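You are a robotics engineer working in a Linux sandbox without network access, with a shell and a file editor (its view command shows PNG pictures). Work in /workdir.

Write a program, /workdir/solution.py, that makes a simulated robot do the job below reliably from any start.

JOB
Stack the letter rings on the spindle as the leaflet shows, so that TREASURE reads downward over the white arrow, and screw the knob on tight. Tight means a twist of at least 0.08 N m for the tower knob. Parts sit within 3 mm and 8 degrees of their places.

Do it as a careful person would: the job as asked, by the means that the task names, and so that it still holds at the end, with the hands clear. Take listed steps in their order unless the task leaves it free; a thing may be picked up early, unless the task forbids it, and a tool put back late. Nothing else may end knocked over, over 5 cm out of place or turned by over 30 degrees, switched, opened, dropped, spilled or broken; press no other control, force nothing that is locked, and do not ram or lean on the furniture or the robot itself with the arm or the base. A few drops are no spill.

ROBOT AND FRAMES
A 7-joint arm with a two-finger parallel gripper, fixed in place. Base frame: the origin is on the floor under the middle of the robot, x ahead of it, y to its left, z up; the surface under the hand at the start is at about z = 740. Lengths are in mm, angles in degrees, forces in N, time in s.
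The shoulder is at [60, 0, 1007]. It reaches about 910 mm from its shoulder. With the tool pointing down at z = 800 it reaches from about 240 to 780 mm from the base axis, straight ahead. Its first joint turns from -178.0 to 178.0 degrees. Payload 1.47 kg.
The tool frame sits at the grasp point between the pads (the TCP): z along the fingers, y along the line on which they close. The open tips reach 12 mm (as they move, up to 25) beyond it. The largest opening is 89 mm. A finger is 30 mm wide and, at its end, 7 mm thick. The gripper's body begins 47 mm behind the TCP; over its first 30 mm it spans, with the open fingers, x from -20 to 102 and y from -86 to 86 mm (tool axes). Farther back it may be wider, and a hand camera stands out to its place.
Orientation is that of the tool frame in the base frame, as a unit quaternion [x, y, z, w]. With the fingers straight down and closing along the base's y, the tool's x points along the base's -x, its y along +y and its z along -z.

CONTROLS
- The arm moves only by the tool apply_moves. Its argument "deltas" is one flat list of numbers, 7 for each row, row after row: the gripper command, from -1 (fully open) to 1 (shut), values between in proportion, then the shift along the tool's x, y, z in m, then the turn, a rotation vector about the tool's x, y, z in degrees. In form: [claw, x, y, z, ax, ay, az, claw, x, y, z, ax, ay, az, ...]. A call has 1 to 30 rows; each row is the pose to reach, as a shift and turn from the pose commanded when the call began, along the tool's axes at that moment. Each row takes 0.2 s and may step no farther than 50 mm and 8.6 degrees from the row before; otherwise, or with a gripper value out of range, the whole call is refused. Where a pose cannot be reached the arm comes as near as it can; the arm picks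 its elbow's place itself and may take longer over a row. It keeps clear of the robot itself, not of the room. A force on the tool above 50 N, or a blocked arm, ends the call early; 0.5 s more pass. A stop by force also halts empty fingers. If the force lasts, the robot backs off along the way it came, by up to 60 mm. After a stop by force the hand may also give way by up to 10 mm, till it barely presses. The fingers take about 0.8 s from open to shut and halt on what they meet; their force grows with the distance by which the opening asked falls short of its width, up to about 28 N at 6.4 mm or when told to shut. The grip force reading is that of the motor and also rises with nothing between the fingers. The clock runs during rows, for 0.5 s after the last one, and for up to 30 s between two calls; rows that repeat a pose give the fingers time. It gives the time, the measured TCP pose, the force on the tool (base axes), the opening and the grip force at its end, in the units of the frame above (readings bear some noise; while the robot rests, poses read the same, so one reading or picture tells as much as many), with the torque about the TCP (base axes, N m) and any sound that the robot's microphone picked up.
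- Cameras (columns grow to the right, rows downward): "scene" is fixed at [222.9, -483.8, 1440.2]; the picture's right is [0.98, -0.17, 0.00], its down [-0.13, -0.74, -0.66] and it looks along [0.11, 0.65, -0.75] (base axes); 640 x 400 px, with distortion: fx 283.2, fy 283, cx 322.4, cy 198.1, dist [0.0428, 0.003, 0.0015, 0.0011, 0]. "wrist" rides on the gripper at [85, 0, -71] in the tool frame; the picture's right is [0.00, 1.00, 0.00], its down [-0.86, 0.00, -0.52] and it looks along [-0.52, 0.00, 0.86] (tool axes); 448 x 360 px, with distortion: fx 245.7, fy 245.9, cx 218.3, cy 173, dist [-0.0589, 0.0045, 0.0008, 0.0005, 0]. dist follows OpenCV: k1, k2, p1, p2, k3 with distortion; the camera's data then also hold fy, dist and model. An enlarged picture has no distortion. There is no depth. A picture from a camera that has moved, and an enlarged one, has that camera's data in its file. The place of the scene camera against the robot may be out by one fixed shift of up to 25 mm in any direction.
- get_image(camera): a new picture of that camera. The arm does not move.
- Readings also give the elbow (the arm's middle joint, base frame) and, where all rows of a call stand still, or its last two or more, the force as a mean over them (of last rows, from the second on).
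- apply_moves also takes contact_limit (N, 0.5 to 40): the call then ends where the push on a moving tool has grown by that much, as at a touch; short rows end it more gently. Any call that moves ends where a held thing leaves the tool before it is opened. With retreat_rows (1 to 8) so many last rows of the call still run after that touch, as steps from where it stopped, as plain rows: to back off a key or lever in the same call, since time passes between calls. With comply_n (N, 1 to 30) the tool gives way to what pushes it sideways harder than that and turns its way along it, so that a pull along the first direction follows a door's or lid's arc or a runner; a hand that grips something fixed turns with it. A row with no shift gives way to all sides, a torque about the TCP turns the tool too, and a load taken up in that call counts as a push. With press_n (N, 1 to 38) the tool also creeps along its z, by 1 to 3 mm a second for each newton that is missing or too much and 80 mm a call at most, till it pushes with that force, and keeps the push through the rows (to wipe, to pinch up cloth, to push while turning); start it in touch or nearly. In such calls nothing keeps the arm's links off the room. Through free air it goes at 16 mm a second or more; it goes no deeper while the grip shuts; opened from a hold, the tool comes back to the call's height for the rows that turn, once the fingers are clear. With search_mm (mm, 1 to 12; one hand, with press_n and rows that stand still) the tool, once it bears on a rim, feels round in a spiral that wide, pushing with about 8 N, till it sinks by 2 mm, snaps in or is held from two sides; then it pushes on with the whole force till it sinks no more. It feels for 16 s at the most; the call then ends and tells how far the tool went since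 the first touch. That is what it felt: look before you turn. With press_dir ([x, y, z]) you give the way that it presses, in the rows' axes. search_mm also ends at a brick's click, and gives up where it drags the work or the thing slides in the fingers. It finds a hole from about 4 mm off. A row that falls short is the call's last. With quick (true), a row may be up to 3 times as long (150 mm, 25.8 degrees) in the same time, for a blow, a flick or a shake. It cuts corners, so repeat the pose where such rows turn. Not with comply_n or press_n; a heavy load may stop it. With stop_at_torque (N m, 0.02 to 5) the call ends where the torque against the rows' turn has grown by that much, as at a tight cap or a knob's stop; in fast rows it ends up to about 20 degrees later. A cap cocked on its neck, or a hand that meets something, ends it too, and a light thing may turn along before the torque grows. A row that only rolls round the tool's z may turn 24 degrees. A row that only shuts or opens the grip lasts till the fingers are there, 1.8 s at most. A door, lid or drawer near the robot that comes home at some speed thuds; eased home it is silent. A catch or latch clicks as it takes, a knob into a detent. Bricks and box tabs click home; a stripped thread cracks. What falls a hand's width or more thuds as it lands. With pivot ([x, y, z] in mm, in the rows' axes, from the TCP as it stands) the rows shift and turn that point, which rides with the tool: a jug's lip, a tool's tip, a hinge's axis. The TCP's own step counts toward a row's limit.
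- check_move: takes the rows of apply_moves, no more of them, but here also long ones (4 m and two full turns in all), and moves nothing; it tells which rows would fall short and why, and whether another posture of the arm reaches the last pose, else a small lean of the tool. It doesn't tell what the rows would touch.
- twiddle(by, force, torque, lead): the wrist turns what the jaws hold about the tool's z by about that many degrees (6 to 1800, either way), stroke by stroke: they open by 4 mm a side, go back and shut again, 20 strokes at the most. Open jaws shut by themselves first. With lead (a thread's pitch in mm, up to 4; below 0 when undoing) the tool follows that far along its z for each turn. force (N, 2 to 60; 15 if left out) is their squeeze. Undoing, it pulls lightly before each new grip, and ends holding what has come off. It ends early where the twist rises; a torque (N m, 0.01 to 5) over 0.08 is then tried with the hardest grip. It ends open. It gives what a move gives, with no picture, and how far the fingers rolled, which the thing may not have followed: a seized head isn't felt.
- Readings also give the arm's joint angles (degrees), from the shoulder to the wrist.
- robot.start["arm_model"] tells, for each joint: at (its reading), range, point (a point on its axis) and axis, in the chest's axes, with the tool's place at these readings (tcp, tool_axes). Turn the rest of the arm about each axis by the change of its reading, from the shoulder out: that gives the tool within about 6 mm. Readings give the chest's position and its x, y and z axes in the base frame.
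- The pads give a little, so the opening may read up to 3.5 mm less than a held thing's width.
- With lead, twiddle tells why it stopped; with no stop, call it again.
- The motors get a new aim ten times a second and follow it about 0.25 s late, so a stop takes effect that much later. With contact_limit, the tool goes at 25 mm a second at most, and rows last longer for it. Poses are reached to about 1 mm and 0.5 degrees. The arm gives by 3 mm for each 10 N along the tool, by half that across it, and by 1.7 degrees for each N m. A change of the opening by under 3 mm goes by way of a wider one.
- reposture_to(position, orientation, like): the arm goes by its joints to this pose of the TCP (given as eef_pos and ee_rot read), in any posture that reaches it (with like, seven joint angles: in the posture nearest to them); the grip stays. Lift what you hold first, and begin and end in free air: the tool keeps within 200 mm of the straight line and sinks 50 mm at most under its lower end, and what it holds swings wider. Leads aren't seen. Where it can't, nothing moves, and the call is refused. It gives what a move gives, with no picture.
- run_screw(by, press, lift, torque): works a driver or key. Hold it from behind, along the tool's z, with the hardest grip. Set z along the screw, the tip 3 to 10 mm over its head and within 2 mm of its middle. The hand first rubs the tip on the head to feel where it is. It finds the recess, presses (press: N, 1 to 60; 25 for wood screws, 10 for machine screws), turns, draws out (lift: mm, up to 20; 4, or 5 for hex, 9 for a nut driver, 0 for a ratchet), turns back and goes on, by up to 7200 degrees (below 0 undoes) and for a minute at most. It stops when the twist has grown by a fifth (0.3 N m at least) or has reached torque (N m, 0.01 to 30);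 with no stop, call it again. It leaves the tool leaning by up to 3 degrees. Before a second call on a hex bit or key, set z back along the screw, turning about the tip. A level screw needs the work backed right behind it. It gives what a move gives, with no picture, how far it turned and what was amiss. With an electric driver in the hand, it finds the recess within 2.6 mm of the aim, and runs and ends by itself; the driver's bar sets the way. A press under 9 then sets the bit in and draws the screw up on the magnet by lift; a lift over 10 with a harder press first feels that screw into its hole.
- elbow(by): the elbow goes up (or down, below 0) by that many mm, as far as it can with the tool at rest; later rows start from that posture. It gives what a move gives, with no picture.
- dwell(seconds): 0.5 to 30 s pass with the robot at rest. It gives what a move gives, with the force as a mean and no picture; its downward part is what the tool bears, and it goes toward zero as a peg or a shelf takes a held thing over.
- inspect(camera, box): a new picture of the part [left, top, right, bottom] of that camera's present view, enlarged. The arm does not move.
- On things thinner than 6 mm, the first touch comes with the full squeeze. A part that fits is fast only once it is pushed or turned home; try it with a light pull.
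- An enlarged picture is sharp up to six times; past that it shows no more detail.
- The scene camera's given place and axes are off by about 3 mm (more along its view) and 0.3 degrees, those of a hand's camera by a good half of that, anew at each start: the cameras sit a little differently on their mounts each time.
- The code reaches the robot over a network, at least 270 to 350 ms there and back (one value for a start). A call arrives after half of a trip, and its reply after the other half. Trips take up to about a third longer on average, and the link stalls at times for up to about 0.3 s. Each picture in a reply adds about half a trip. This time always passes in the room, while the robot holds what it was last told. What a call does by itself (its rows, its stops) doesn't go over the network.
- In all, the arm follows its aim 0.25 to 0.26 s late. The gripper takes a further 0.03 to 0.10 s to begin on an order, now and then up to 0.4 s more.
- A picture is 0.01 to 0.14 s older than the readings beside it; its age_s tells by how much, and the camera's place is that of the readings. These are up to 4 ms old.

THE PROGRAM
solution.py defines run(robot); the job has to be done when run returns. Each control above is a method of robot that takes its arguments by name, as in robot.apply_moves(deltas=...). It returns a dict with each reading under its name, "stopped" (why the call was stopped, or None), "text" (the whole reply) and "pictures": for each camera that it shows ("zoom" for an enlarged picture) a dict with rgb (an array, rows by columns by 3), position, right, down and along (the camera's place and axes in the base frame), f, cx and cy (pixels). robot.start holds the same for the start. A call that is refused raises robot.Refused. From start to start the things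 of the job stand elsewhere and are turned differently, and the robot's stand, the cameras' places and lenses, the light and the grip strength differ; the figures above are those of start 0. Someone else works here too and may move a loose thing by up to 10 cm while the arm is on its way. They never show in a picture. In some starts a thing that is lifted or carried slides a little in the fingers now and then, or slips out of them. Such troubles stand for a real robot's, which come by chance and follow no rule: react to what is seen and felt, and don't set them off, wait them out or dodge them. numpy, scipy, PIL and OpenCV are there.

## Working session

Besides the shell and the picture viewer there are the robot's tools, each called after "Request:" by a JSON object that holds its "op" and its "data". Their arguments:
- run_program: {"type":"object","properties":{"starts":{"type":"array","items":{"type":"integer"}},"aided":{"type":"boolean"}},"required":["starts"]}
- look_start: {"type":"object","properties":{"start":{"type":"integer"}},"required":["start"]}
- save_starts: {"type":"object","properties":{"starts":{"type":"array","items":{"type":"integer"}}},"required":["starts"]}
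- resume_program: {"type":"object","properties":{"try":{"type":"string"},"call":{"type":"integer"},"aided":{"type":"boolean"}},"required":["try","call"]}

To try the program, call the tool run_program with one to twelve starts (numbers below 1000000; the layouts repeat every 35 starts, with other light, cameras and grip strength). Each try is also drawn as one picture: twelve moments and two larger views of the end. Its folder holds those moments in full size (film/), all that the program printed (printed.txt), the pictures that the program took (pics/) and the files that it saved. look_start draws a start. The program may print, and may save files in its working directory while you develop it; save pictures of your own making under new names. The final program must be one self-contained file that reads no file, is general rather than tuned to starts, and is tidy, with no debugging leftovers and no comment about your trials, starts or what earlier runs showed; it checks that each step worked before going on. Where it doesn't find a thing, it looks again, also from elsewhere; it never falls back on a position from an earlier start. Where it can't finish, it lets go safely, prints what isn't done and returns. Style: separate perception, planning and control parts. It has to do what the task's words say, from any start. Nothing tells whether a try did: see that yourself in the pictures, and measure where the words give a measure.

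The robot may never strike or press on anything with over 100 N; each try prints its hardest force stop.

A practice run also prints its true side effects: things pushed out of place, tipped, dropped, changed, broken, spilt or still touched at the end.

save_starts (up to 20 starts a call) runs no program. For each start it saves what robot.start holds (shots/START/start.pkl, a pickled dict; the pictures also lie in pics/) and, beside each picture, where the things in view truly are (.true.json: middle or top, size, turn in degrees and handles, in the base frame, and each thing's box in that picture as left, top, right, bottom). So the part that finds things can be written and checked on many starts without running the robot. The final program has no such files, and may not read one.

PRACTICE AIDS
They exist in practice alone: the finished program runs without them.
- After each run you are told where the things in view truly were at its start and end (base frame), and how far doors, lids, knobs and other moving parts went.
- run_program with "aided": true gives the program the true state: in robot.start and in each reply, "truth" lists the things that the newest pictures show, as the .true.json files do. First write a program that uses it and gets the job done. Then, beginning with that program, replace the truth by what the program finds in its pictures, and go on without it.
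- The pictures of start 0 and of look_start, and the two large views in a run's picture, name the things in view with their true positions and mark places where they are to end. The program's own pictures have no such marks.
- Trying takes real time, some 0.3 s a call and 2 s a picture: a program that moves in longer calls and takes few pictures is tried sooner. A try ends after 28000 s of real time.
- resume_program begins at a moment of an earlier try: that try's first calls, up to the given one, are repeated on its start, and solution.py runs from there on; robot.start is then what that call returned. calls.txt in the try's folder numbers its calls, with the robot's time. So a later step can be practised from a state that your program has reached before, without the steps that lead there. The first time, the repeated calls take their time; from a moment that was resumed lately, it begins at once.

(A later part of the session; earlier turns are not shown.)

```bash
        return seat.p[2] + arm.stance.point[2] - goal.point[2] < self.scene.base.p[2] + SHAFT_TOP - RING_HEIGHT

    def turn_on_spindle(self, name, release):
        """Turn the held ring round the spindle, just clear of the ring below, and seat it."""
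        arm, taken = self.arm, self.arm.stance
        goal = Stance.facing([*taken.point[:2], release.point[2] + 0.7], release.heading, release.lean)
        arm.move(taken.at_height(taken.point[2] + 2.5), step=5)
        arm.move(goal.at_height(taken.point[2] + 2.5), angle_step=4)
        self.lower_ring(goal, self.scene.seat(name))

    # ---- Knob --------------------------------------------------------------------------------------------------------

    def screw_knob_on(self):
        """One move of the knob: to a handier place, or onto the thread. True once it is tight."""
        self.find_again(BASE, KNOB)
        grip, release = self.choose(self.planner.knob_moves())
        if not self.take(KNOB, grip):
            return False
        if grip.lean:
            self.set_down(release)
            self.rise()
            self.read_loose(self.eye.view(), KNOB, Pose(release.point))
            return False
        self.carry_to_spindle(release)
        self.set_on_thread()
        self.run_down()
        self.tighten()
        self.let_go()
        return True

    def set_on_thread(self):
        """Lower the held knob onto the spindle's end, with the wrist wound back for a full stroke."""
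        arm, end = self.arm, self.scene.base([0, 0, SPINDLE_TOP + KNOB_HEIGHT / 2])
        arm.settle_at(Stance(end, STROKE_SWIVEL).at_height(TRAVEL_Z - 8))
        stance = Stance.of(arm.tool, STROKE_SWIVEL)
        sides = stance.heading + np.r_[-50:51:4, 130:231:4]
        knob = read_knob(self.eye.close_up(self.eye.view(), stance.point, 30), Pose(stance.point), 8, sides)
        if knob is None or level_distance(knob.p, stance.point) > 1.8:
            raise Setback("the knob has moved in the fingers")
        if not arm.feel_to(arm.stance.at_height(end[2] - 7), 3):
            raise Setback("the knob didn't meet the thread")

    def run_down(self):
        """Screw the knob down stroke by stroke, more slowly near the end, till the torque rises."""
        arm, turned = self.arm, 0.0
        while turned < 3200:
            angle, stopped = arm.roll(arm.swivel + STROKE_SWIVEL, 22 if turned < 1600 else 10, THREAD_LEAD,
                                      stop_at_torque=0.1 if turned < 1600 else 0.07)
            turned += angle
            if stopped and "torque" not in stopped:
                raise Setback(stopped)
            if stopped and arm.wrench(3)[1] > 0.03:
                return
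            if not stopped:
                self.grip_anew()
        raise Setback("the knob turns without getting tight")

    def grip_anew(self):
        arm = self.arm
        arm.grip(42.0)
        arm.roll(arm.swivel - STROKE_SWIVEL, 22)
        arm.grip(0.0)
        if not self.holds():
            raise Setback("the knob is not on the spindle")

    def tighten(self):
        """Turn in small steps till the torque is reached, pressing down so that the loose base doesn't turn along."""
        arm = self.arm
        if arm.swivel < 60 - STROKE_SWIVEL:
            self.grip_anew()
        arm.move(arm.stance.at_height(arm.stance.point[2] - 2.5))
        for _ in range(12):
            torque = arm.wrench(5)[1]
            if torque >= TIGHT:
                return
            arm.roll(np.clip((TIGHT + 0.02 - torque) / 0.008, 3, 10), 1.5)
        raise Setback("the knob doesn't get tight")


def run(robot):
    Job(robot).run()
E
python - <<'E'
s=open('/workdir/src/2_perception.py').read()
s=s.replace('''def read_leaflet(view):''','''def behind_leaflet(leaflet, eye, point):
    """Whether the line of sight to this point ends on the leaflet or well beyond its edge."""
    back, side, up = leaflet.inverse()(np.linspace(point, eye, 60)).T
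    return back[0] > 80 or bool(np.any((back > LEAFLET_SLOPE * up) & (np.abs(side) < LEAFLET_HALF)
                                       & (up < LEAFLET_HEIGHT)))


def read_leaflet(view):''')
open('/workdir/src/2_perception.py','w').write(s)
E
cat > src/9_debug.py <<'E'


# ---------------- development only
import time, pickle, sys
np.set_printoptions(precision=1, suppress=True, linewidth=200)
_log = open("log.txt", "w", buffering=1)
class Spy:
    def __init__(s, robot):
        s.r = robot; s.start = robot.start; s.Refused = robot.Refused; s.n = 0; s.t = 0; s.t0 = time.time(); s.truth = {}
    def __getattr__(s, name):
        f = getattr(s.r, name)
        def call(**kw):
            s.n += 1
            try: r = f(**kw)
            except s.Refused as e:
                log("REFUSED", name, e); raise
            if "t" in r: s.t = r["t"]
            if r.get("stopped"): log("STOP", r["stopped"][:70], r.get("eef_pos"), r.get("contact_force"), r.get("moment"), r.get("opening"))
            for k in r:
                if "sound" in k or "heard" in k or "microph" in k: log("SOUND", k, r[k])
            if name == "check_move" and "short" in r["text"]: log("CHECK", r["text"][:160])
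            if name == "get_image" and "truth" in r: s.truth = r["truth"]
            if r.get("pictures"): s.pic = s.n
            return r
        return call
def log(*a):
    print(f"[{SPY.n} t{SPY.t:.0f} w{time.time()-SPY.t0:.0f}]", *a, file=_log)
def show(v):
    if isinstance(v, Pose): return f"P{v.p} h{v.heading:.1f} t{v.tilt:.1f}"
    if isinstance(v, Stance): return f"S{v.point} s{v.swivel:.0f} l{v.lean:.0f}"
    if isinstance(v, (tuple, list)): return "(" + ", ".join(map(show, v[:8])) + ")"
    if isinstance(v, View): return ""
    if isinstance(v, float): return f"{v:.3f}"
    if isinstance(v, np.ndarray): return np.array2string(v, precision=2)
    return str(v)
def near(p):
    T = [(np.linalg.norm(np.array(t["centre"]) - p), t) for t in SPY.truth if "base" not in t["name"]]
    if not T: return ""
    d, t = min(T, key=lambda x: x[0])
    return f"TRUE {t['centre']} h{wrap(t['yaw']-90):.0f} t{t['tilt']}" if d < 25 else ""
def trace(owner, name, args=()):
    f = getattr(owner, name) if not isinstance(owner, dict) else owner[name]
    def g(*a, **k):
        r = f(*a, **k)
        extra = near(r.p) if isinstance(r, Pose) else ""
        if name == "read_base": extra = str([(t["centre"], wrap(t["yaw"]-90)) for t in SPY.truth if "base" in t["name"]] or "")
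        log(name, *[show(a[i]) for i in args if i < len(a)], "->", show(r), extra)
        return r
    if isinstance(owner, dict): owner[name] = g
    else: setattr(owner, name, g)
for n, a in (("read_ring", (1,)), ("read_knob", (1,)), ("read_base", ()), ("read_leaflet", ()), ("calibrate_mount", (0,))): trace(globals(), n, a)
for n, a in (("choose", ()), ("take", (1,)), ("holds", ()), ("lower_ring", (1,)), ("stack_ring", (1,))): trace(Job, n, a)
for n, a in (("roll", (1,)), ("wrench", ())): trace(Arm, n, a)
_print = print
def print(*a, **k):
    _print(*a, **k)
    if "file" not in k: log("PRINT", *a)
def run(robot):
    global SPY
    SPY = Spy(robot)
    Job(SPY).run()
    log("END")
E
cat > build.sh <<'E'
#!/bin/bash
cd /workdir
if [ "$1" = final ]; then cat src/[1-5]_*.py > solution.py; else cat src/[1-5]_*.py src/9_debug.py > solution.py; fi
python -c "compile(open('solution.py').read(),'s','exec')"
E
chmod +x build.sh; ./build.sh
cat > dev/t_plan.py <<'E'
exec(open('dev/load.py').read())
for run in RUNS:
    T=things(run); sc=Scene(); pl=Planner(sc)
    sc.loose={n:Pose.level(np.array(t['centre'])+[0,0,.5*(n!=KNOB)],t['yaw']-90) for n,t in T.items()}
    sc.base,_=read_base(View(L(f'{run}/b0.pkl')),Pose([*L(f'{run}/b0.pkl')['state']['eef_pos'][:2],765]),0,30)
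    r=read_leaflet(View(L(f'{run}/v1.pkl')))
    if r is None: continue
    sc.leaflet,sc.order=r; out=[]; t0=time.time()
    print(run,len(pl.survey_views(sc.base.p)),[round(stretch(s.tool)) for s in pl.survey_views(sc.base.p)])
    for n in sc.order:
        M=pl.ring_moves(n); g,r=M[0]; short=wrap(sc.seat(n).heading-sc.loose[n].heading-r.heading+g.heading)
        out.append(f'{n[:3]} l{g.lean:.0f} {g.swivel:.0f}>{r.swivel:.0f}'+(f' SHORT{short:.0f}' if abs(short)>1 else '')+('' if pl.route(g.at_height(TRAVEL_Z),pl.base_view(r)) else ' NOROUTE'))
        sc.free_places.append(sc.loose.pop(n).p); sc.stacked+=1
    g,r=pl.knob_moves()[0]
    print('  ',' | '.join(out),'| knob',g.lean,round(g.swivel),r.point,round(time.time()-t0,1))
E
python dev/t_plan.py
```

```text
/workdir/runs/012_start12 13 [257, 346, 346, 383, 270, 398, 398, 361, 361, 331, 331, 270, 270]
   pur l40 57>115 | ora l0 27>-95 | tea l40 -23>25 | red l40 76>-5 | gre l40 -46>-35 | pin l0 19>-5 | yel l0 26>55 | blu l40 -35>-65 | knob 40.0 -25 [573.  54. 749.] 3.3
/workdir/runs/013_start1 13 [257, 346, 346, 383, 270, 398, 398, 361, 361, 331, 331, 270, 270]
   pur l40 -69>20 | ora l40 42>50 | tea l40 81>-70 | red l40 39>-100 | gre l40 -56>50 | pin l40 -5>50 | yel l0 -93>80 | blu l40 -62>80 | knob 0.0 -3 [647.81 -51.44 891.  ] 3.4
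/workdir/runs/013_start15 13 [257, 346, 346, 383, 270, 398, 398, 361, 361, 331, 331, 270, 270]
   pur l40 -74>54 | ora l40 -21>54 | tea l40 93>-66 | red l40 -53>84 | gre l40 -48>24 | pin l40 -77>54 | yel l40 -3>24 | blu l40 57>-36 | knob 0.0 7 [349.01 631.83 891.  ] 3.3
/workdir/runs/013_start17 13 [257, 346, 346, 383, 270, 398, 398, 361, 361, 331, 331, 270, 270]
   pur l40 -94>6 | ora l40 -101>6 | tea l40 -41>96 | red l40 -80>36 | gre l40 62>-54 | pin l40 31>66 | yel l40 68>-54 | blu l40 -49>66 | knob 0.0 1 [ 593.06 -199.56  891.  ] 3.7
/workdir/runs/013_start19 13 [257, 346, 346, 383, 270, 398, 398, 361, 361, 331, 331, 270, 270]
   pur l40 59>-74 | ora l40 42>-104 | tea l40 -64>-44 | red l40 104>-74 | gre l0 36>16 | pin l0 -18>16 | yel l40 -92>76 | blu l40 -54>76 | knob 0.0 4 [594.12 300.62 891.  ] 3.0
/workdir/runs/013_start30 13 [257, 346, 346, 383, 270, 398, 398, 361, 361, 331, 331, 270, 270]
   pur l40 -70>24 | ora l40 -63>-66 | tea l40 60>-6 | red l40 -8>24 | gre l0 130>-6 | pin l0 -86>84 | yel l0 76>-96 | blu l40 -23>-6 | knob 0.0 4 [593.68 202.92 891.  ] 3.4
/workdir/runs/013_start8 13 [257, 346, 346, 383, 270, 398, 398, 361, 361, 331, 331, 270, 270]
   pur l40 79>-70 | ora l40 -68>50 | tea l40 55>-40 | red l40 -19>-100 | gre l40 -60>50 | pin l40 33>-40 | yel l40 -5>20 | blu l0 57>-40 | knob 0.0 34 [646.36 -50.2  891.  ] 3.7
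/workdir/runs/013_start9 13 [257, 346, 346, 383, 270, 398, 398, 361, 361, 331, 331, 270, 270]Traceback (most recent call last):
  File "/workdir/dev/t_plan.py", line 11, in <module>
    M=pl.ring_moves(n); g,r=M[0]; short=wrap(sc.seat(n).heading-sc.loose[n].heading-r.heading+g.heading)
                            ~^^^
IndexError: list index out of range
```

```bash
cd /workdir && ls src dev && cat build.sh && cat src/1_things.py && cat src/3_planning.py
```

```text
dev:
cells.pkl
glyph1.py
glyph2.py
glyph3.py
glyphs.pkl
leaf1.py
load.py
meas1.py
mont.py
pm.py
t_fit.py
t_plan.py
t_surv.py
xlib.py

src:
1_things.py
2_perception.py
3_planning.py
4_control.py
5_job.py
9_debug.py
#!/bin/bash
cd /workdir
if [ "$1" = final ]; then cat src/[1-5]_*.py > solution.py; else cat src/[1-5]_*.py src/9_debug.py > solution.py; fi
python -c "compile(open('solution.py').read(),'s','exec')"
"""Stack the letter rings of the code tower as its leaflet shows and screw the knob on tight.

Lengths are in mm, angles in degrees, forces in N and torques in N m. Poses are in the robot's base frame.
The parts of this file: the things of the job, geometry, perception, planning, control, and the job itself.
"""
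import functools
from dataclasses import dataclass, field, replace

import cv2
import numpy as np
from scipy.ndimage import gaussian_filter1d, maximum_filter
from scipy.optimize import least_squares, linear_sum_assignment, minimize
from scipy.spatial.transform import Rotation

# =====================================================================================================================
# The things of the job
# =====================================================================================================================

WORD = "TREASURE"
KNOB, BASE, LEAFLET = "knob", "base", "leaflet"
TABLE_Z = 740.0

# A ring's frame lies at its middle, with x toward the first of its letters.
# Each ring: its colour, its letters (counter-clockwise from above), and whether they are light (1) or dark (-1).
RINGS = {
    "purple": ((135, 80, 185), "EUWGDHRAMNV", 1),
    "orange": ((250, 140, 60), "RKFHUVMGYDW", -1),
    "teal": ((60, 165, 160), "UAFHBTRVSGY", 1),
    "red": ((210, 65, 60), "SHANFLTYPMC", 1),
    "green": ((85, 160, 70), "AUJKNECWVGR", 1),
    "pink": ((255, 165, 205), "EBYHSMNJKFP", -1),
    "yellow": ((245, 210, 60), "RKPAEFVNMUD", -1),
    "blue": ((65, 105, 200), "TLSEHDANKCB", 1),
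}
RING_RADIUS, RING_HEIGHT = 24.0, 13.0
RING_FLATS = np.arange(15.0, 360.0, 30.0)  # headings, in the ring's frame, at which the jaws lie flat on its rim
LETTER_RADIUS, LETTER_PITCH = 17.65, 360.0 / 11

# The strokes of the printed letters, as x y pairs in tenths of a millimetre (y runs down the letter).
FONT = {
    "A": "-24 31 0 -40 25 30; -14 10 14 10",
    "B": "-21 28 -21 -29 10 -29 21 -19 14 -3 26 15 13 29 -21 28; -20 -2 3 -2",
    "C": "24 -19 11 -30 -8 -29 -23 -13 -22 14 -6 28 11 29 25 17",
    "D": "-21 29 -21 -30 6 -29 23 -15 24 9 14 24 -19 32",
    "E": "22 -29 -18 -29 -18 29 24 28; -18 0 18 0",
    "F": "20 -29 -16 -30 -15 28; -15 3 19 3",
    "G": "22 -20 8 -30 -10 -29 -25 -15 -26 8 -19 22 3 32 25 20 26 4 9 3",
    "H": "-21 -33 -21 29; 22 -33 22 29; -21 -1 22 -2",
    "J": "0 -29 14 -32 14 19 1 31 -12 25 -17 19",
    "K": "-21 -30 -21 29; 22 -31 -19 7; -3 -4 25 31",
    "L": "-15 -34 -15 28 22 28",
    "M": "-27 27 -27 -28 -20 -27 0 26 23 -32 28 -28 28 27",
    "N": "-22 27 -22 -28 -19 -32 16 26 23 27 22 -29",
    "P": "-18 28 -18 -30 10 -30 23 -19 22 -5 12 3 -17 5",
    "R": "-21 32 -21 -29 11 -29 23 -20 23 -8 11 3 -21 2; 7 3 25 31",
    "S": "20 -22 8 -31 -8 -31 -19 -19 -16 -7 21 4 24 18 11 29 -7 29 -20 20",
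    "T": "-22 -28 24 -29; 1 -28 2 33",
    "U": "-22 -33 -21 17 -8 29 7 29 22 17 22 -33",
    "V": "-23 -32 1 36 25 -33",
    "W": "-37 -32 -19 39 1 -37 21 39 39 -33",
    "Y": "-23 -35 1 5 24 -35; 1 2 1 29",
}

# The knob's frame lies at its middle.
KNOB_RADIUS, KNOB_HEIGHT = 15.0, 18.0
THREAD_LEAD = 1.25

# The base's frame lies at the foot of the spindle, with x toward the arrow. Heights are above that.
BASE_HALF, BASE_HEIGHT = 53.0, 25.0
BASE_RGB = (135, 85, 60)
SPINDLE_RADIUS, SHAFT_TOP, SPINDLE_TOP = 6.0, 103.0, 117.0

# The leaflet's frame lies at the middle of its lower edge, with x to its back.
# Places on it are given as (to the right, up from the table).
LEAFLET_HALF, LEAFLET_HEIGHT, LEAFLET_SLOPE = 210.0, 270.0, 0.51
LEAFLET_BARS = [(-106.0, 50.0 + 22.0 * i) for i in range(len(WORD))]


# =====================================================================================================================
# Geometry
# =====================================================================================================================

UP = np.array([0.0, 0.0, 1.0])


def wrap(angle, period=360.0):
    return (angle + period / 2) % period - period / 2


def toward(heading):
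    """Level unit vectors for these headings."""
    angle = np.radians(heading)
    return np.stack([np.cos(angle), np.sin(angle), np.zeros_like(angle)], axis=-1)


def heading_of(vector):
    return float(np.degrees(np.arctan2(vector[1], vector[0])))


def turn(rotation_vector):
    return Rotation.from_rotvec(np.array(rotation_vector, float), degrees=True).as_matrix()


def level_distance(a, b):
    return float(np.hypot(a[0] - b[0], a[1] - b[1]))


class Pose:
    """A frame: its origin p and its axes R. Calling it maps points out of that frame."""

    def __init__(self, p, R=None):
        self.p = np.array(p, float)
        self.R = np.eye(3) if R is None else np.array(R, float)

    @classmethod
    def level(cls, p, heading=0.0):
        return cls(p, turn(heading * UP))

    def __call__(self, points):
        return np.asarray(points, float) @ self.R.T + self.p

    def __mul__(self, other):
        return Pose(self(other.p), self.R @ other.R)

    def inverse(self):
        return Pose(-self.p @ self.R, self.R.T)

    def moved(self, shift, rotation_vector=(0, 0, 0)):
        """This frame, shifted and turned about its own origin along the outer axes."""
        return Pose(self.p + shift, turn(rotation_vector) @ self.R)

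    def step_to(self, other):
        """The shift and the rotation vector that lead to the other frame, along this frame's axes."""
        step = self.inverse() * other
        return step.p, Rotation.from_matrix(step.R).as_rotvec(degrees=True)

    @property
    def heading(self):
        return heading_of(self.R[:, 0])

    @property
    def tilt(self):
        return float(np.degrees(np.arccos(np.clip(self.R[2, 2], -1, 1))))


# =====================================================================================================================
# Planning
# =====================================================================================================================

SHOULDER = np.array([60.0, 0.0, 1007.0])
WRIST_BACK, WRIST_ASIDE = 247.0, 76.0  # the wrist's centre, from the TCP
STRETCH_RANGE = (215.0, 645.0)  # from the shoulder to the wrist's centre
SWIVEL_LIMIT = 160.0

# With this lean the spindle passes between the gripper's body and its camera, so a ring can be lowered all the way.
LEAN = 40.0
UPRIGHT_DEPTH = 62.0  # how far below the spindle's top an upright hand can hold a ring's middle
TRAVEL_Z = TABLE_Z + BASE_HEIGHT + SPINDLE_TOP + 25
SURVEY_Z = TABLE_Z + 320
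WIDE_OPEN = 88.9


@dataclass
class Scene:
    """What is known of the things. A thing that is held, stacked or lost is not among the loose ones."""

    loose: dict = field(default_factory=dict)
    base: Pose = None
    leaflet: Pose = None
    order: list = field(default_factory=list)
    stacked: int = 0
    free_places: list = field(default_factory=list)

    def has(self, name):
        return {BASE: self.base, LEAFLET: self.leaflet}.get(name, self.loose.get(name)) is not None

    def seat(self, name):
        """Where this ring is to end: at its level on the spindle, with its letter of the word over the arrow."""
        level = self.order.index(name)
        letter = RINGS[name][1].index(WORD[-1 - level])
        return self.base * Pose.level(UP * RING_HEIGHT * (level + 0.5), -letter * LETTER_PITCH)

    def on_spindle(self, pose):
        return level_distance(pose.p, self.base.p) < 6


def bearing(point):
    return heading_of(np.asarray(point) - SHOULDER)


def round_shoulder(radius, heading, z):
    return SHOULDER * [1, 1, 0] + toward(heading) * radius + UP * z


@dataclass(frozen=True)
class Stance:
    """A pose of the hand, given by the point at which it holds a thing.

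    swivel is the heading of the camera's side against the direction away from the shoulder, and
    lean is how far the fingers point to that side instead of straight down."""

    point: np.ndarray
    swivel: float = 0.0
    lean: float = 0.0

    @classmethod
    def facing(cls, point, heading, lean):
        return cls(np.array(point, float), wrap(heading - bearing(point)), lean)

    @classmethod
    def of(cls, tool, swivel_near):
        heading = heading_of(np.cross(UP, tool.R[:, 1]))
        lean = float(np.degrees(np.arctan2(tool.R[2, 0], -tool.R[2, 2])))
        point = tool(cls.grip_offset(lean))
        return cls(point, swivel_near + wrap(heading - bearing(point) - swivel_near), lean)

    @staticmethod
    def grip_offset(lean):
        return np.array([-11 * lean / LEAN, 0, 18.5 + lean / LEAN])

    @property
    def heading(self):
        return bearing(self.point) + self.swivel

    @property
    def tool(self):
        axes = turn(self.heading * UP) @ turn([0, -self.lean, 0]) @ np.diag([1.0, -1.0, -1.0])
        return Pose(self.point - axes @ self.grip_offset(self.lean), axes)

    def at_height(self, z):
        return replace(self, point=np.array([*self.point[:2], z]))

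    def way_to(self, other, step=35.0, angle_step=7.0):
        """The stances on the way to another one, along an arc round the shoulder."""
        ends = np.array([[level_distance(s.point, SHOULDER), bearing(s.point), s.point[2], s.swivel, s.lean]
                         for s in (self, other)])
        radius, sweep, rise, swivel, lean = ends[1] - ends[0]
        length = np.linalg.norm([radius, np.radians(sweep) * ends[:, 0].max(), rise])
        count = int(np.ceil(max(length / step, np.hypot(sweep + swivel, lean) / angle_step, 1)))
        return [Stance(round_shoulder(*v[:3]), *v[3:]) for v in np.linspace(*ends, count + 1)[1:]]


def ways_through(stances, **steps):
    return [s for a, b in zip(stances, stances[1:]) for s in a.way_to(b, **steps)]


def open_width(name):
    return 50.0 if name == KNOB else 64.0


@functools.cache
def hand_points(opening):
    """Points that fill the hand and the wrist, in the tool's frame."""
    gap = opening / 2
    tip = np.interp(opening, [30, 48, 64, 89], [24.6, 22.9, 19.9, 12.0])
    halves = [((-15, 15), (gap, gap + 8), (tip - 20, tip), 5), ((-15, 15), (gap, gap + 20), (-20, tip - 20), 10),
              ((-20, 20), (0, 84), (-80, -22), 10), ((-38, 38), (0, 52), (-150, -47), 12),
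              ((-56, -32), (0, 17), (-121, -85), 12), ((72, 107), (0, 22), (-100, -66), 10),
              ((35, 85), (0, 8), (-130, -85), 10), ((-60, 60), (0, 60), (-310, -150), 30)]
    points = np.vstack([np.stack(np.meshgrid(*[np.linspace(a, b, int(np.ceil((b - a) / step)) + 1) for a, b in spans]),
                                 axis=-1).reshape(-1, 3) for *spans, step in halves])
    return np.vstack([points, points * [1, -1, 1]])


def stretch(tool):
    """The distance from the shoulder to the wrist's centre that this tool pose needs."""
    span = (tool([0, 0, -WRIST_BACK]) - SHOULDER) @ tool.R
    return float(np.hypot(span[2], np.hypot(span[0], span[1]) - WRIST_ASIDE))


class Planner:
    """Chooses grips and ways that are in the arm's reach and clear of the things in the scene."""

    def __init__(self, scene):
        self.scene = scene
        self.tried = []

    def clearance(self, tool, opening, target):
        """The room to spare round the hand, leaving out the target: a loose thing, or the base with its spindle."""
        scene, points = self.scene, tool(hand_points(opening))

        def from_cylinder(axis, radius, top):
            return np.maximum(np.hypot(*(points[:, :2] - axis[:2]).T) - radius, points[:, 2] - top).min()

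        rooms = [from_cylinder(pose.p, KNOB_RADIUS if name == KNOB else RING_RADIUS, 2 * pose.p[2] - TABLE_Z) - 2
                 for name, pose in scene.loose.items() if name != target and pose.p[2] < TABLE_Z + 2 * BASE_HEIGHT]
        if scene.base is not None and target != BASE:
            local, foot = scene.base.inverse()(points), scene.base.p
            rooms += [np.maximum(np.abs(local[:, :2]).max(axis=1) - BASE_HALF, local[:, 2]).min() - 3,
                      from_cylinder(foot, RING_RADIUS, foot[2] + scene.stacked * RING_HEIGHT) - 7,
                      from_cylinder(foot, SPINDLE_RADIUS, foot[2] + SPINDLE_TOP) - 9]
        if scene.leaflet is not None:
            back, side, up = scene.leaflet.inverse()(points).T
            front = (LEAFLET_SLOPE * up - back) / np.hypot(1, LEAFLET_SLOPE)
            beside = np.minimum(np.abs(side) - LEAFLET_HALF, front + 80)
            rooms.append(np.max([front, beside, up - LEAFLET_HEIGHT], axis=0).min() - 10)
        return min(rooms, default=np.inf)

    def cost(self, stances, opening=WIDE_OPEN, target=None):
        """How awkward the worst of these stances is; infinite where one is out of reach or touches something."""
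        worst = 0.0
        for stance in stances:
            tool = stance.tool
            reach = stretch(tool)
            spare = min(reach - STRETCH_RANGE[0], STRETCH_RANGE[1] - reach)
            if spare < 0 or abs(stance.swivel) > SWIVEL_LIMIT:
                return np.inf
            room = self.clearance(tool, opening, target)
            if room < 0:
                return np.inf
            worst = max(worst, 3 * np.exp(-spare / 20) + 4 * np.exp(-room / 5) + (stance.swivel / 130) ** 4)
        return worst

    def column_cost(self, stance, name):
        """The cost of coming straight down to this stance from the height of travel."""
        at_spindle = self.scene.on_spindle(Pose(stance.point))
        heights = np.linspace(stance.point[2], TRAVEL_Z, 2 if at_spindle else 12)
        return self.cost(map(stance.at_height, heights), open_width(name), BASE if at_spindle else name)

    def route(self, start, goal, opening=WIDE_OPEN):
        """The corners of a free way between two stances at or above the height of travel, or None."""
        bearings = (bearing(start.point) + bearing(goal.point)) / 2
        hubs = [Stance(round_shoulder(500, bearings, z), (start.swivel + goal.swivel) / 2, 20.0)
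                for z in (TRAVEL_Z, SURVEY_Z)]
        for corners in ([start, goal], *([start, hub, goal] for hub in hubs)):
            way = [replace(s, swivel=np.clip(s.swivel, -SWIVEL_LIMIT, SWIVEL_LIMIT))
                   for s in ways_through(corners, step=50, angle_step=15)]
            if self.cost(way, opening) < np.inf:
                return corners[1:]
        return None

    def grips(self, name, leans):
        """The ways to take hold of a loose thing, as (cost, stance)."""
        thing = self.scene.loose[name]
        headings = np.arange(0.0, 360.0, 15.0) if name == KNOB else thing.heading + RING_FLATS
        for lean in leans:
            for heading in headings:
                grip = Stance.facing(thing.p, heading, lean)
                failures = sum(level_distance(s.point, grip.point) < 15 and abs(s.swivel - grip.swivel) < 20
                               for s in self.tried)
                cost = self.column_cost(grip, name) + 8 * failures
                if cost < np.inf:
                    yield cost, grip

    def ring_moves(self, name):
        """(grip, release) stances that take a ring to its seat, the best first.

        Where no grip allows the whole turn, the release comes as near as it can and leaves the rest to a new grip."""
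        ring, seat = self.scene.loose[name], self.scene.seat(name)
        deep = seat.p[2] < self.scene.base.p[2] + SPINDLE_TOP - UPRIGHT_DEPTH
        leans = (LEAN,) if deep and self.scene.on_spindle(ring) else (LEAN, 0.0)
        release_cost = functools.cache(lambda swivel, lean: self.column_cost(Stance(seat.p, swivel, lean), name))
        moves = []
        for grip_cost, grip in self.grips(name, leans):
            exact = Stance.facing(seat.p, grip.heading + seat.heading - ring.heading, grip.lean).swivel
            for swivel in (exact, *np.arange(-150.0, 151.0, 15.0)):
                left = 0 if swivel == exact else 4 + abs(wrap(swivel - exact)) / 30
                drop = 15 if deep and not grip.lean else 0
                cost = grip_cost + release_cost(swivel, grip.lean) + left + drop + abs(swivel - grip.swivel) / 400
                moves.append((cost, grip, Stance(seat.p, swivel, grip.lean)))
        return best_first(moves)

    def knob_moves(self):
        """(grip, release) stances for the knob, the best first.

        Screwing needs an upright hand. A knob that can't be gripped so is first set down where a ring lay."""
        top = Stance(self.scene.base([0, 0, SPINDLE_TOP + KNOB_HEIGHT / 2]))
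        moves = [(cost, grip, top) for cost, grip in self.grips(KNOB, (0.0,))]
        places = [np.array([*place[:2], TABLE_Z + KNOB_HEIGHT / 2]) for place in self.scene.free_places]
        releases = [(self.column_cost(Stance(place, swivel, LEAN), KNOB) + self.column_cost(Stance(place), KNOB),
                     Stance(place, swivel, LEAN)) for place in places for swivel in (-45.0, 0.0, 45.0)]
        moves += [(4 + cost + more + level_distance(grip.point, release.point) / 500, grip, release)
                  for cost, grip in self.grips(KNOB, (LEAN,)) for more, release in releases]
        return best_first(moves)

    def base_view(self, release):
        """A stance near this release from which the base shows beyond what the hand holds."""
        for share in (1.0, 0.6, 0.3, 0.0):
            heading = bearing(release.point) + share * release.swivel
            stance = Stance.facing(release.point - toward(heading) * 2.7 * release.lean, heading, release.lean)
            if self.cost([stance.at_height(TRAVEL_Z)]) < np.inf:
                break
        return stance.at_height(TRAVEL_Z)

    def views_of(self, point):
        """Stances that show this point from close above, the easiest first."""
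        stances = [Stance(np.array([*point[:2], TRAVEL_Z]), swivel, lean)
                   for lean in (LEAN, 25.0, 0.0) for swivel in (0.0, -45.0, 45.0, -90.0, 90.0)]
        return [s for s, in best_first([(self.cost([s]) + (LEAN - s.lean) / 30, s) for s in stances])]

    def calibration_views(self, point):
        """Stances that show this point from different sides, heights and leans."""
        stances = [Stance(np.array([*point[:2], z]), swivel, lean) for z, swivel, lean in (
            (TRAVEL_Z, -85, LEAN), (SURVEY_Z, -50, 20), (TRAVEL_Z, 0, 0), (SURVEY_Z, 50, 20), (TRAVEL_Z, 85, LEAN))]
        return [s for s in stances if self.cost([s]) < np.inf]

    def survey_views(self, middle):
        """Stances that show the table round this point: first the usual part of it, then farther afield."""
        views = ((480, 0, 60), (480, -18, 38), (480, 18, 38), (420, 0, 20), (520, 0, 68), (580, -35, 45), (580, 35, 45),
                 (420, 40, 25), (420, -40, 25), (500, -65, 45), (500, 65, 45), (520, 25, 68), (520, -25, 68))
        stances = [Stance(round_shoulder(radius, bearing(middle) + sweep, SURVEY_Z), 0.0, lean)
                   for radius, sweep, lean in views]
        return [s for s in stances if self.cost([s]) < np.inf]


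def best_first(options):
    """The options of finite cost, sorted and without their cost."""
    return [option[1:] for option in sorted(options, key=lambda option: option[0]) if option[0] < np.inf]
```

```bash
cd /workdir && cat src/4_control.py && cat src/9_debug.py
```

```text
# =====================================================================================================================
# Control
# =====================================================================================================================

class Setback(Exception):
    """A step didn't work, and is to be tried again after a new look."""


class Unfinished(Exception):
    """The job can't be completed."""


class Arm:
    """Moves the hand through stances, and keeps its latest readings."""

    ROWS_A_CALL = 22

    def __init__(self, robot):
        self.robot = robot
        self.reading = robot.start
        self.aim = self.tool
        self.swivel = Stance.of(self.aim, -self.reading["joint angles"][-1]).swivel
        self.width = WIDE_OPEN

    @property
    def tool(self):
        return Pose(self.reading["eef_pos"], Rotation.from_quat(self.reading["ee_rot"]).as_matrix())

    @property
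    def stance(self):
        return Stance.of(self.aim, self.swivel)

    @property
    def opening(self):
        return self.reading["opening"]

    def rows(self, steps):
        claw = 1 - 2 * self.width / WIDE_OPEN
        return [float(value) for shift, angles in steps for value in (claw, *np.divide(shift, 1000), *angles)]

    def send(self, steps, end, **options):
        """One call of rows that leads to the stance end. Tells why it was stopped, if it was."""
        self.reading = self.robot.apply_moves(deltas=self.rows(steps), **options)
        shift, angles = self.tool.step_to(end.tool)
        astray = np.linalg.norm(shift) > 6 or np.linalg.norm(angles) > 3
        stopped = self.reading["stopped"] or ("the arm fell short of its aim" if astray else None)
        self.aim = self.tool if stopped else end.tool
        self.swivel = Stance.of(self.aim, -self.reading["joint angles"][-1]).swivel
        return stopped

    def follow(self, stances, rest=2, **options):
        for first in range(0, len(stances), self.ROWS_A_CALL):
            part = stances[first:first + self.ROWS_A_CALL]
            part += part[-1:] * (rest if part[-1] is stances[-1] else 1)
            stopped = self.send([self.aim.step_to(s.tool) for s in part], part[-1], **options)
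            if stopped:
                return stopped
        return None

    def move(self, *corners, **steps):
        """Move through free air."""
        stopped = self.follow(ways_through([self.stance, *corners], **steps))
        if stopped:
            raise Setback(stopped)

    def settle_at(self, stance):
        """Move through free air, and take out what error the readings show at the end."""
        self.move(stance)
        self.aim = self.tool
        if np.linalg.norm(self.tool.p - stance.tool.p) > 0.5:
            self.move(stance)

    def feel_to(self, stance, force):
        """Move slowly till the stance is reached or something pushes back. Tells whether something did."""
        stopped = self.follow(self.stance.way_to(stance, step=8), rest=1, contact_limit=force)
        if stopped and "force" not in stopped:
            raise Setback(stopped)
        return bool(stopped)

    def grip(self, width):
        self.width = width
        self.follow([self.stance])

    def roll(self, angle, step, lead=0.0, **options):
        """Turn the upright hand clockwise, following a thread. Tells how far it turned and why it was stopped."""
        start = self.stance
        angles = np.linspace(0, angle, int(np.ceil(abs(angle) / step)) + 1)
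        end = Stance(start.point - UP * lead * angle / 360, start.swivel - angle)
        stopped = self.send([([0, 0, lead * a / 360], [0, 0, a]) for a in angles], end, **options)
        return start.swivel - self.swivel, stopped

    def wrench(self, readings):
        """The mean upward force on the tool and the mean torque about the vertical, at rest."""
        values = []
        for _ in range(readings):
            self.reading = self.robot.dwell(seconds=0.5)
            values.append((self.reading["contact_force"][2], self.reading["moment"][2]))
        return np.mean(values, axis=0)

    def can_reach(self, corners):
        """Whether the arm's own joints allow the way through these stances."""
        way = ways_through([self.stance, *corners], step=250, angle_step=45)
        try:
            answer = self.robot.check_move(deltas=self.rows([self.aim.step_to(s.tool) for s in way]))
        except self.robot.Refused:
            return False
        return "fall short" not in answer["text"]


class Eye:
    """The hand's camera."""

    def __init__(self, robot):
        self.robot = robot
        self.mount = NO_CORRECTION

    def view(self):
        return View(self.robot.get_image(camera="wrist")["pictures"]["wrist"], self.mount)

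    def close_up(self, view, point, radius):
        """An enlarged picture of what lies round this point of the present view."""
        reply = self.robot.inspect(camera="wrist", box=view.box_round(point, radius))
        return View(reply["pictures"]["zoom"], self.mount)




# ---------------- development only
import time, pickle, sys
np.set_printoptions(precision=1, suppress=True, linewidth=200)
_log = open("log.txt", "w", buffering=1)
class Spy:
    def __init__(s, robot):
        s.r = robot; s.start = robot.start; s.Refused = robot.Refused; s.n = 0; s.t = 0; s.t0 = time.time(); s.truth = {}
    def __getattr__(s, name):
        f = getattr(s.r, name)
        def call(**kw):
            s.n += 1
            try: r = f(**kw)
            except s.Refused as e:
                log("REFUSED", name, e); raise
            if "t" in r: s.t = r["t"]
            if r.get("stopped"): log("STOP", r["stopped"][:70], r.get("eef_pos"), r.get("contact_force"), r.get("moment"), r.get("opening"))
            for k in r:
                if "sound" in k or "heard" in k or "microph" in k: log("SOUND", k, r[k])
            if name == "check_move" and "short" in r["text"]: log("CHECK", r["text"][:160])
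            if name == "get_image" and "truth" in r: s.truth = r["truth"]
            if r.get("pictures"): s.pic = s.n
            return r
        return call
def log(*a):
    print(f"[{SPY.n} t{SPY.t:.0f} w{time.time()-SPY.t0:.0f}]", *a, file=_log)
def show(v):
    if isinstance(v, Pose): return f"P{v.p} h{v.heading:.1f} t{v.tilt:.1f}"
    if isinstance(v, Stance): return f"S{v.point} s{v.swivel:.0f} l{v.lean:.0f}"
    if isinstance(v, (tuple, list)): return "(" + ", ".join(map(show, v[:8])) + ")"
    if isinstance(v, View): return ""
    if isinstance(v, float): return f"{v:.3f}"
    if isinstance(v, np.ndarray): return np.array2string(v, precision=2)
    return str(v)
def near(p):
    T = [(np.linalg.norm(np.array(t["centre"]) - p), t) for t in SPY.truth if "base" not in t["name"]]
    if not T: return ""
    d, t = min(T, key=lambda x: x[0])
    return f"TRUE {t['centre']} h{wrap(t['yaw']-90):.0f} t{t['tilt']}" if d < 25 else ""
def trace(owner, name, args=()):
    f = getattr(owner, name) if not isinstance(owner, dict) else owner[name]
    def g(*a, **k):
        r = f(*a, **k)
        extra = near(r.p) if isinstance(r, Pose) else ""
        if name == "read_base": extra = str([(t["centre"], wrap(t["yaw"]-90)) for t in SPY.truth if "base" in t["name"]] or "")
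        log(name, *[show(a[i]) for i in args if i < len(a)], "->", show(r), extra)
        return r
    if isinstance(owner, dict): owner[name] = g
    else: setattr(owner, name, g)
for n, a in (("read_ring", (1,)), ("read_knob", (1,)), ("read_base", ()), ("read_leaflet", ()), ("calibrate_mount", (0,))): trace(globals(), n, a)
for n, a in (("choose", ()), ("take", (1,)), ("holds", ()), ("lower_ring", (1,)), ("stack_ring", (1,))): trace(Job, n, a)
for n, a in (("roll", (1,)), ("wrench", ())): trace(Arm, n, a)
_print = print
def print(*a, **k):
    _print(*a, **k)
    if "file" not in k: log("PRINT", *a)
def run(robot):
    global SPY
    SPY = Spy(robot)
    Job(SPY).run()
    log("END")
```

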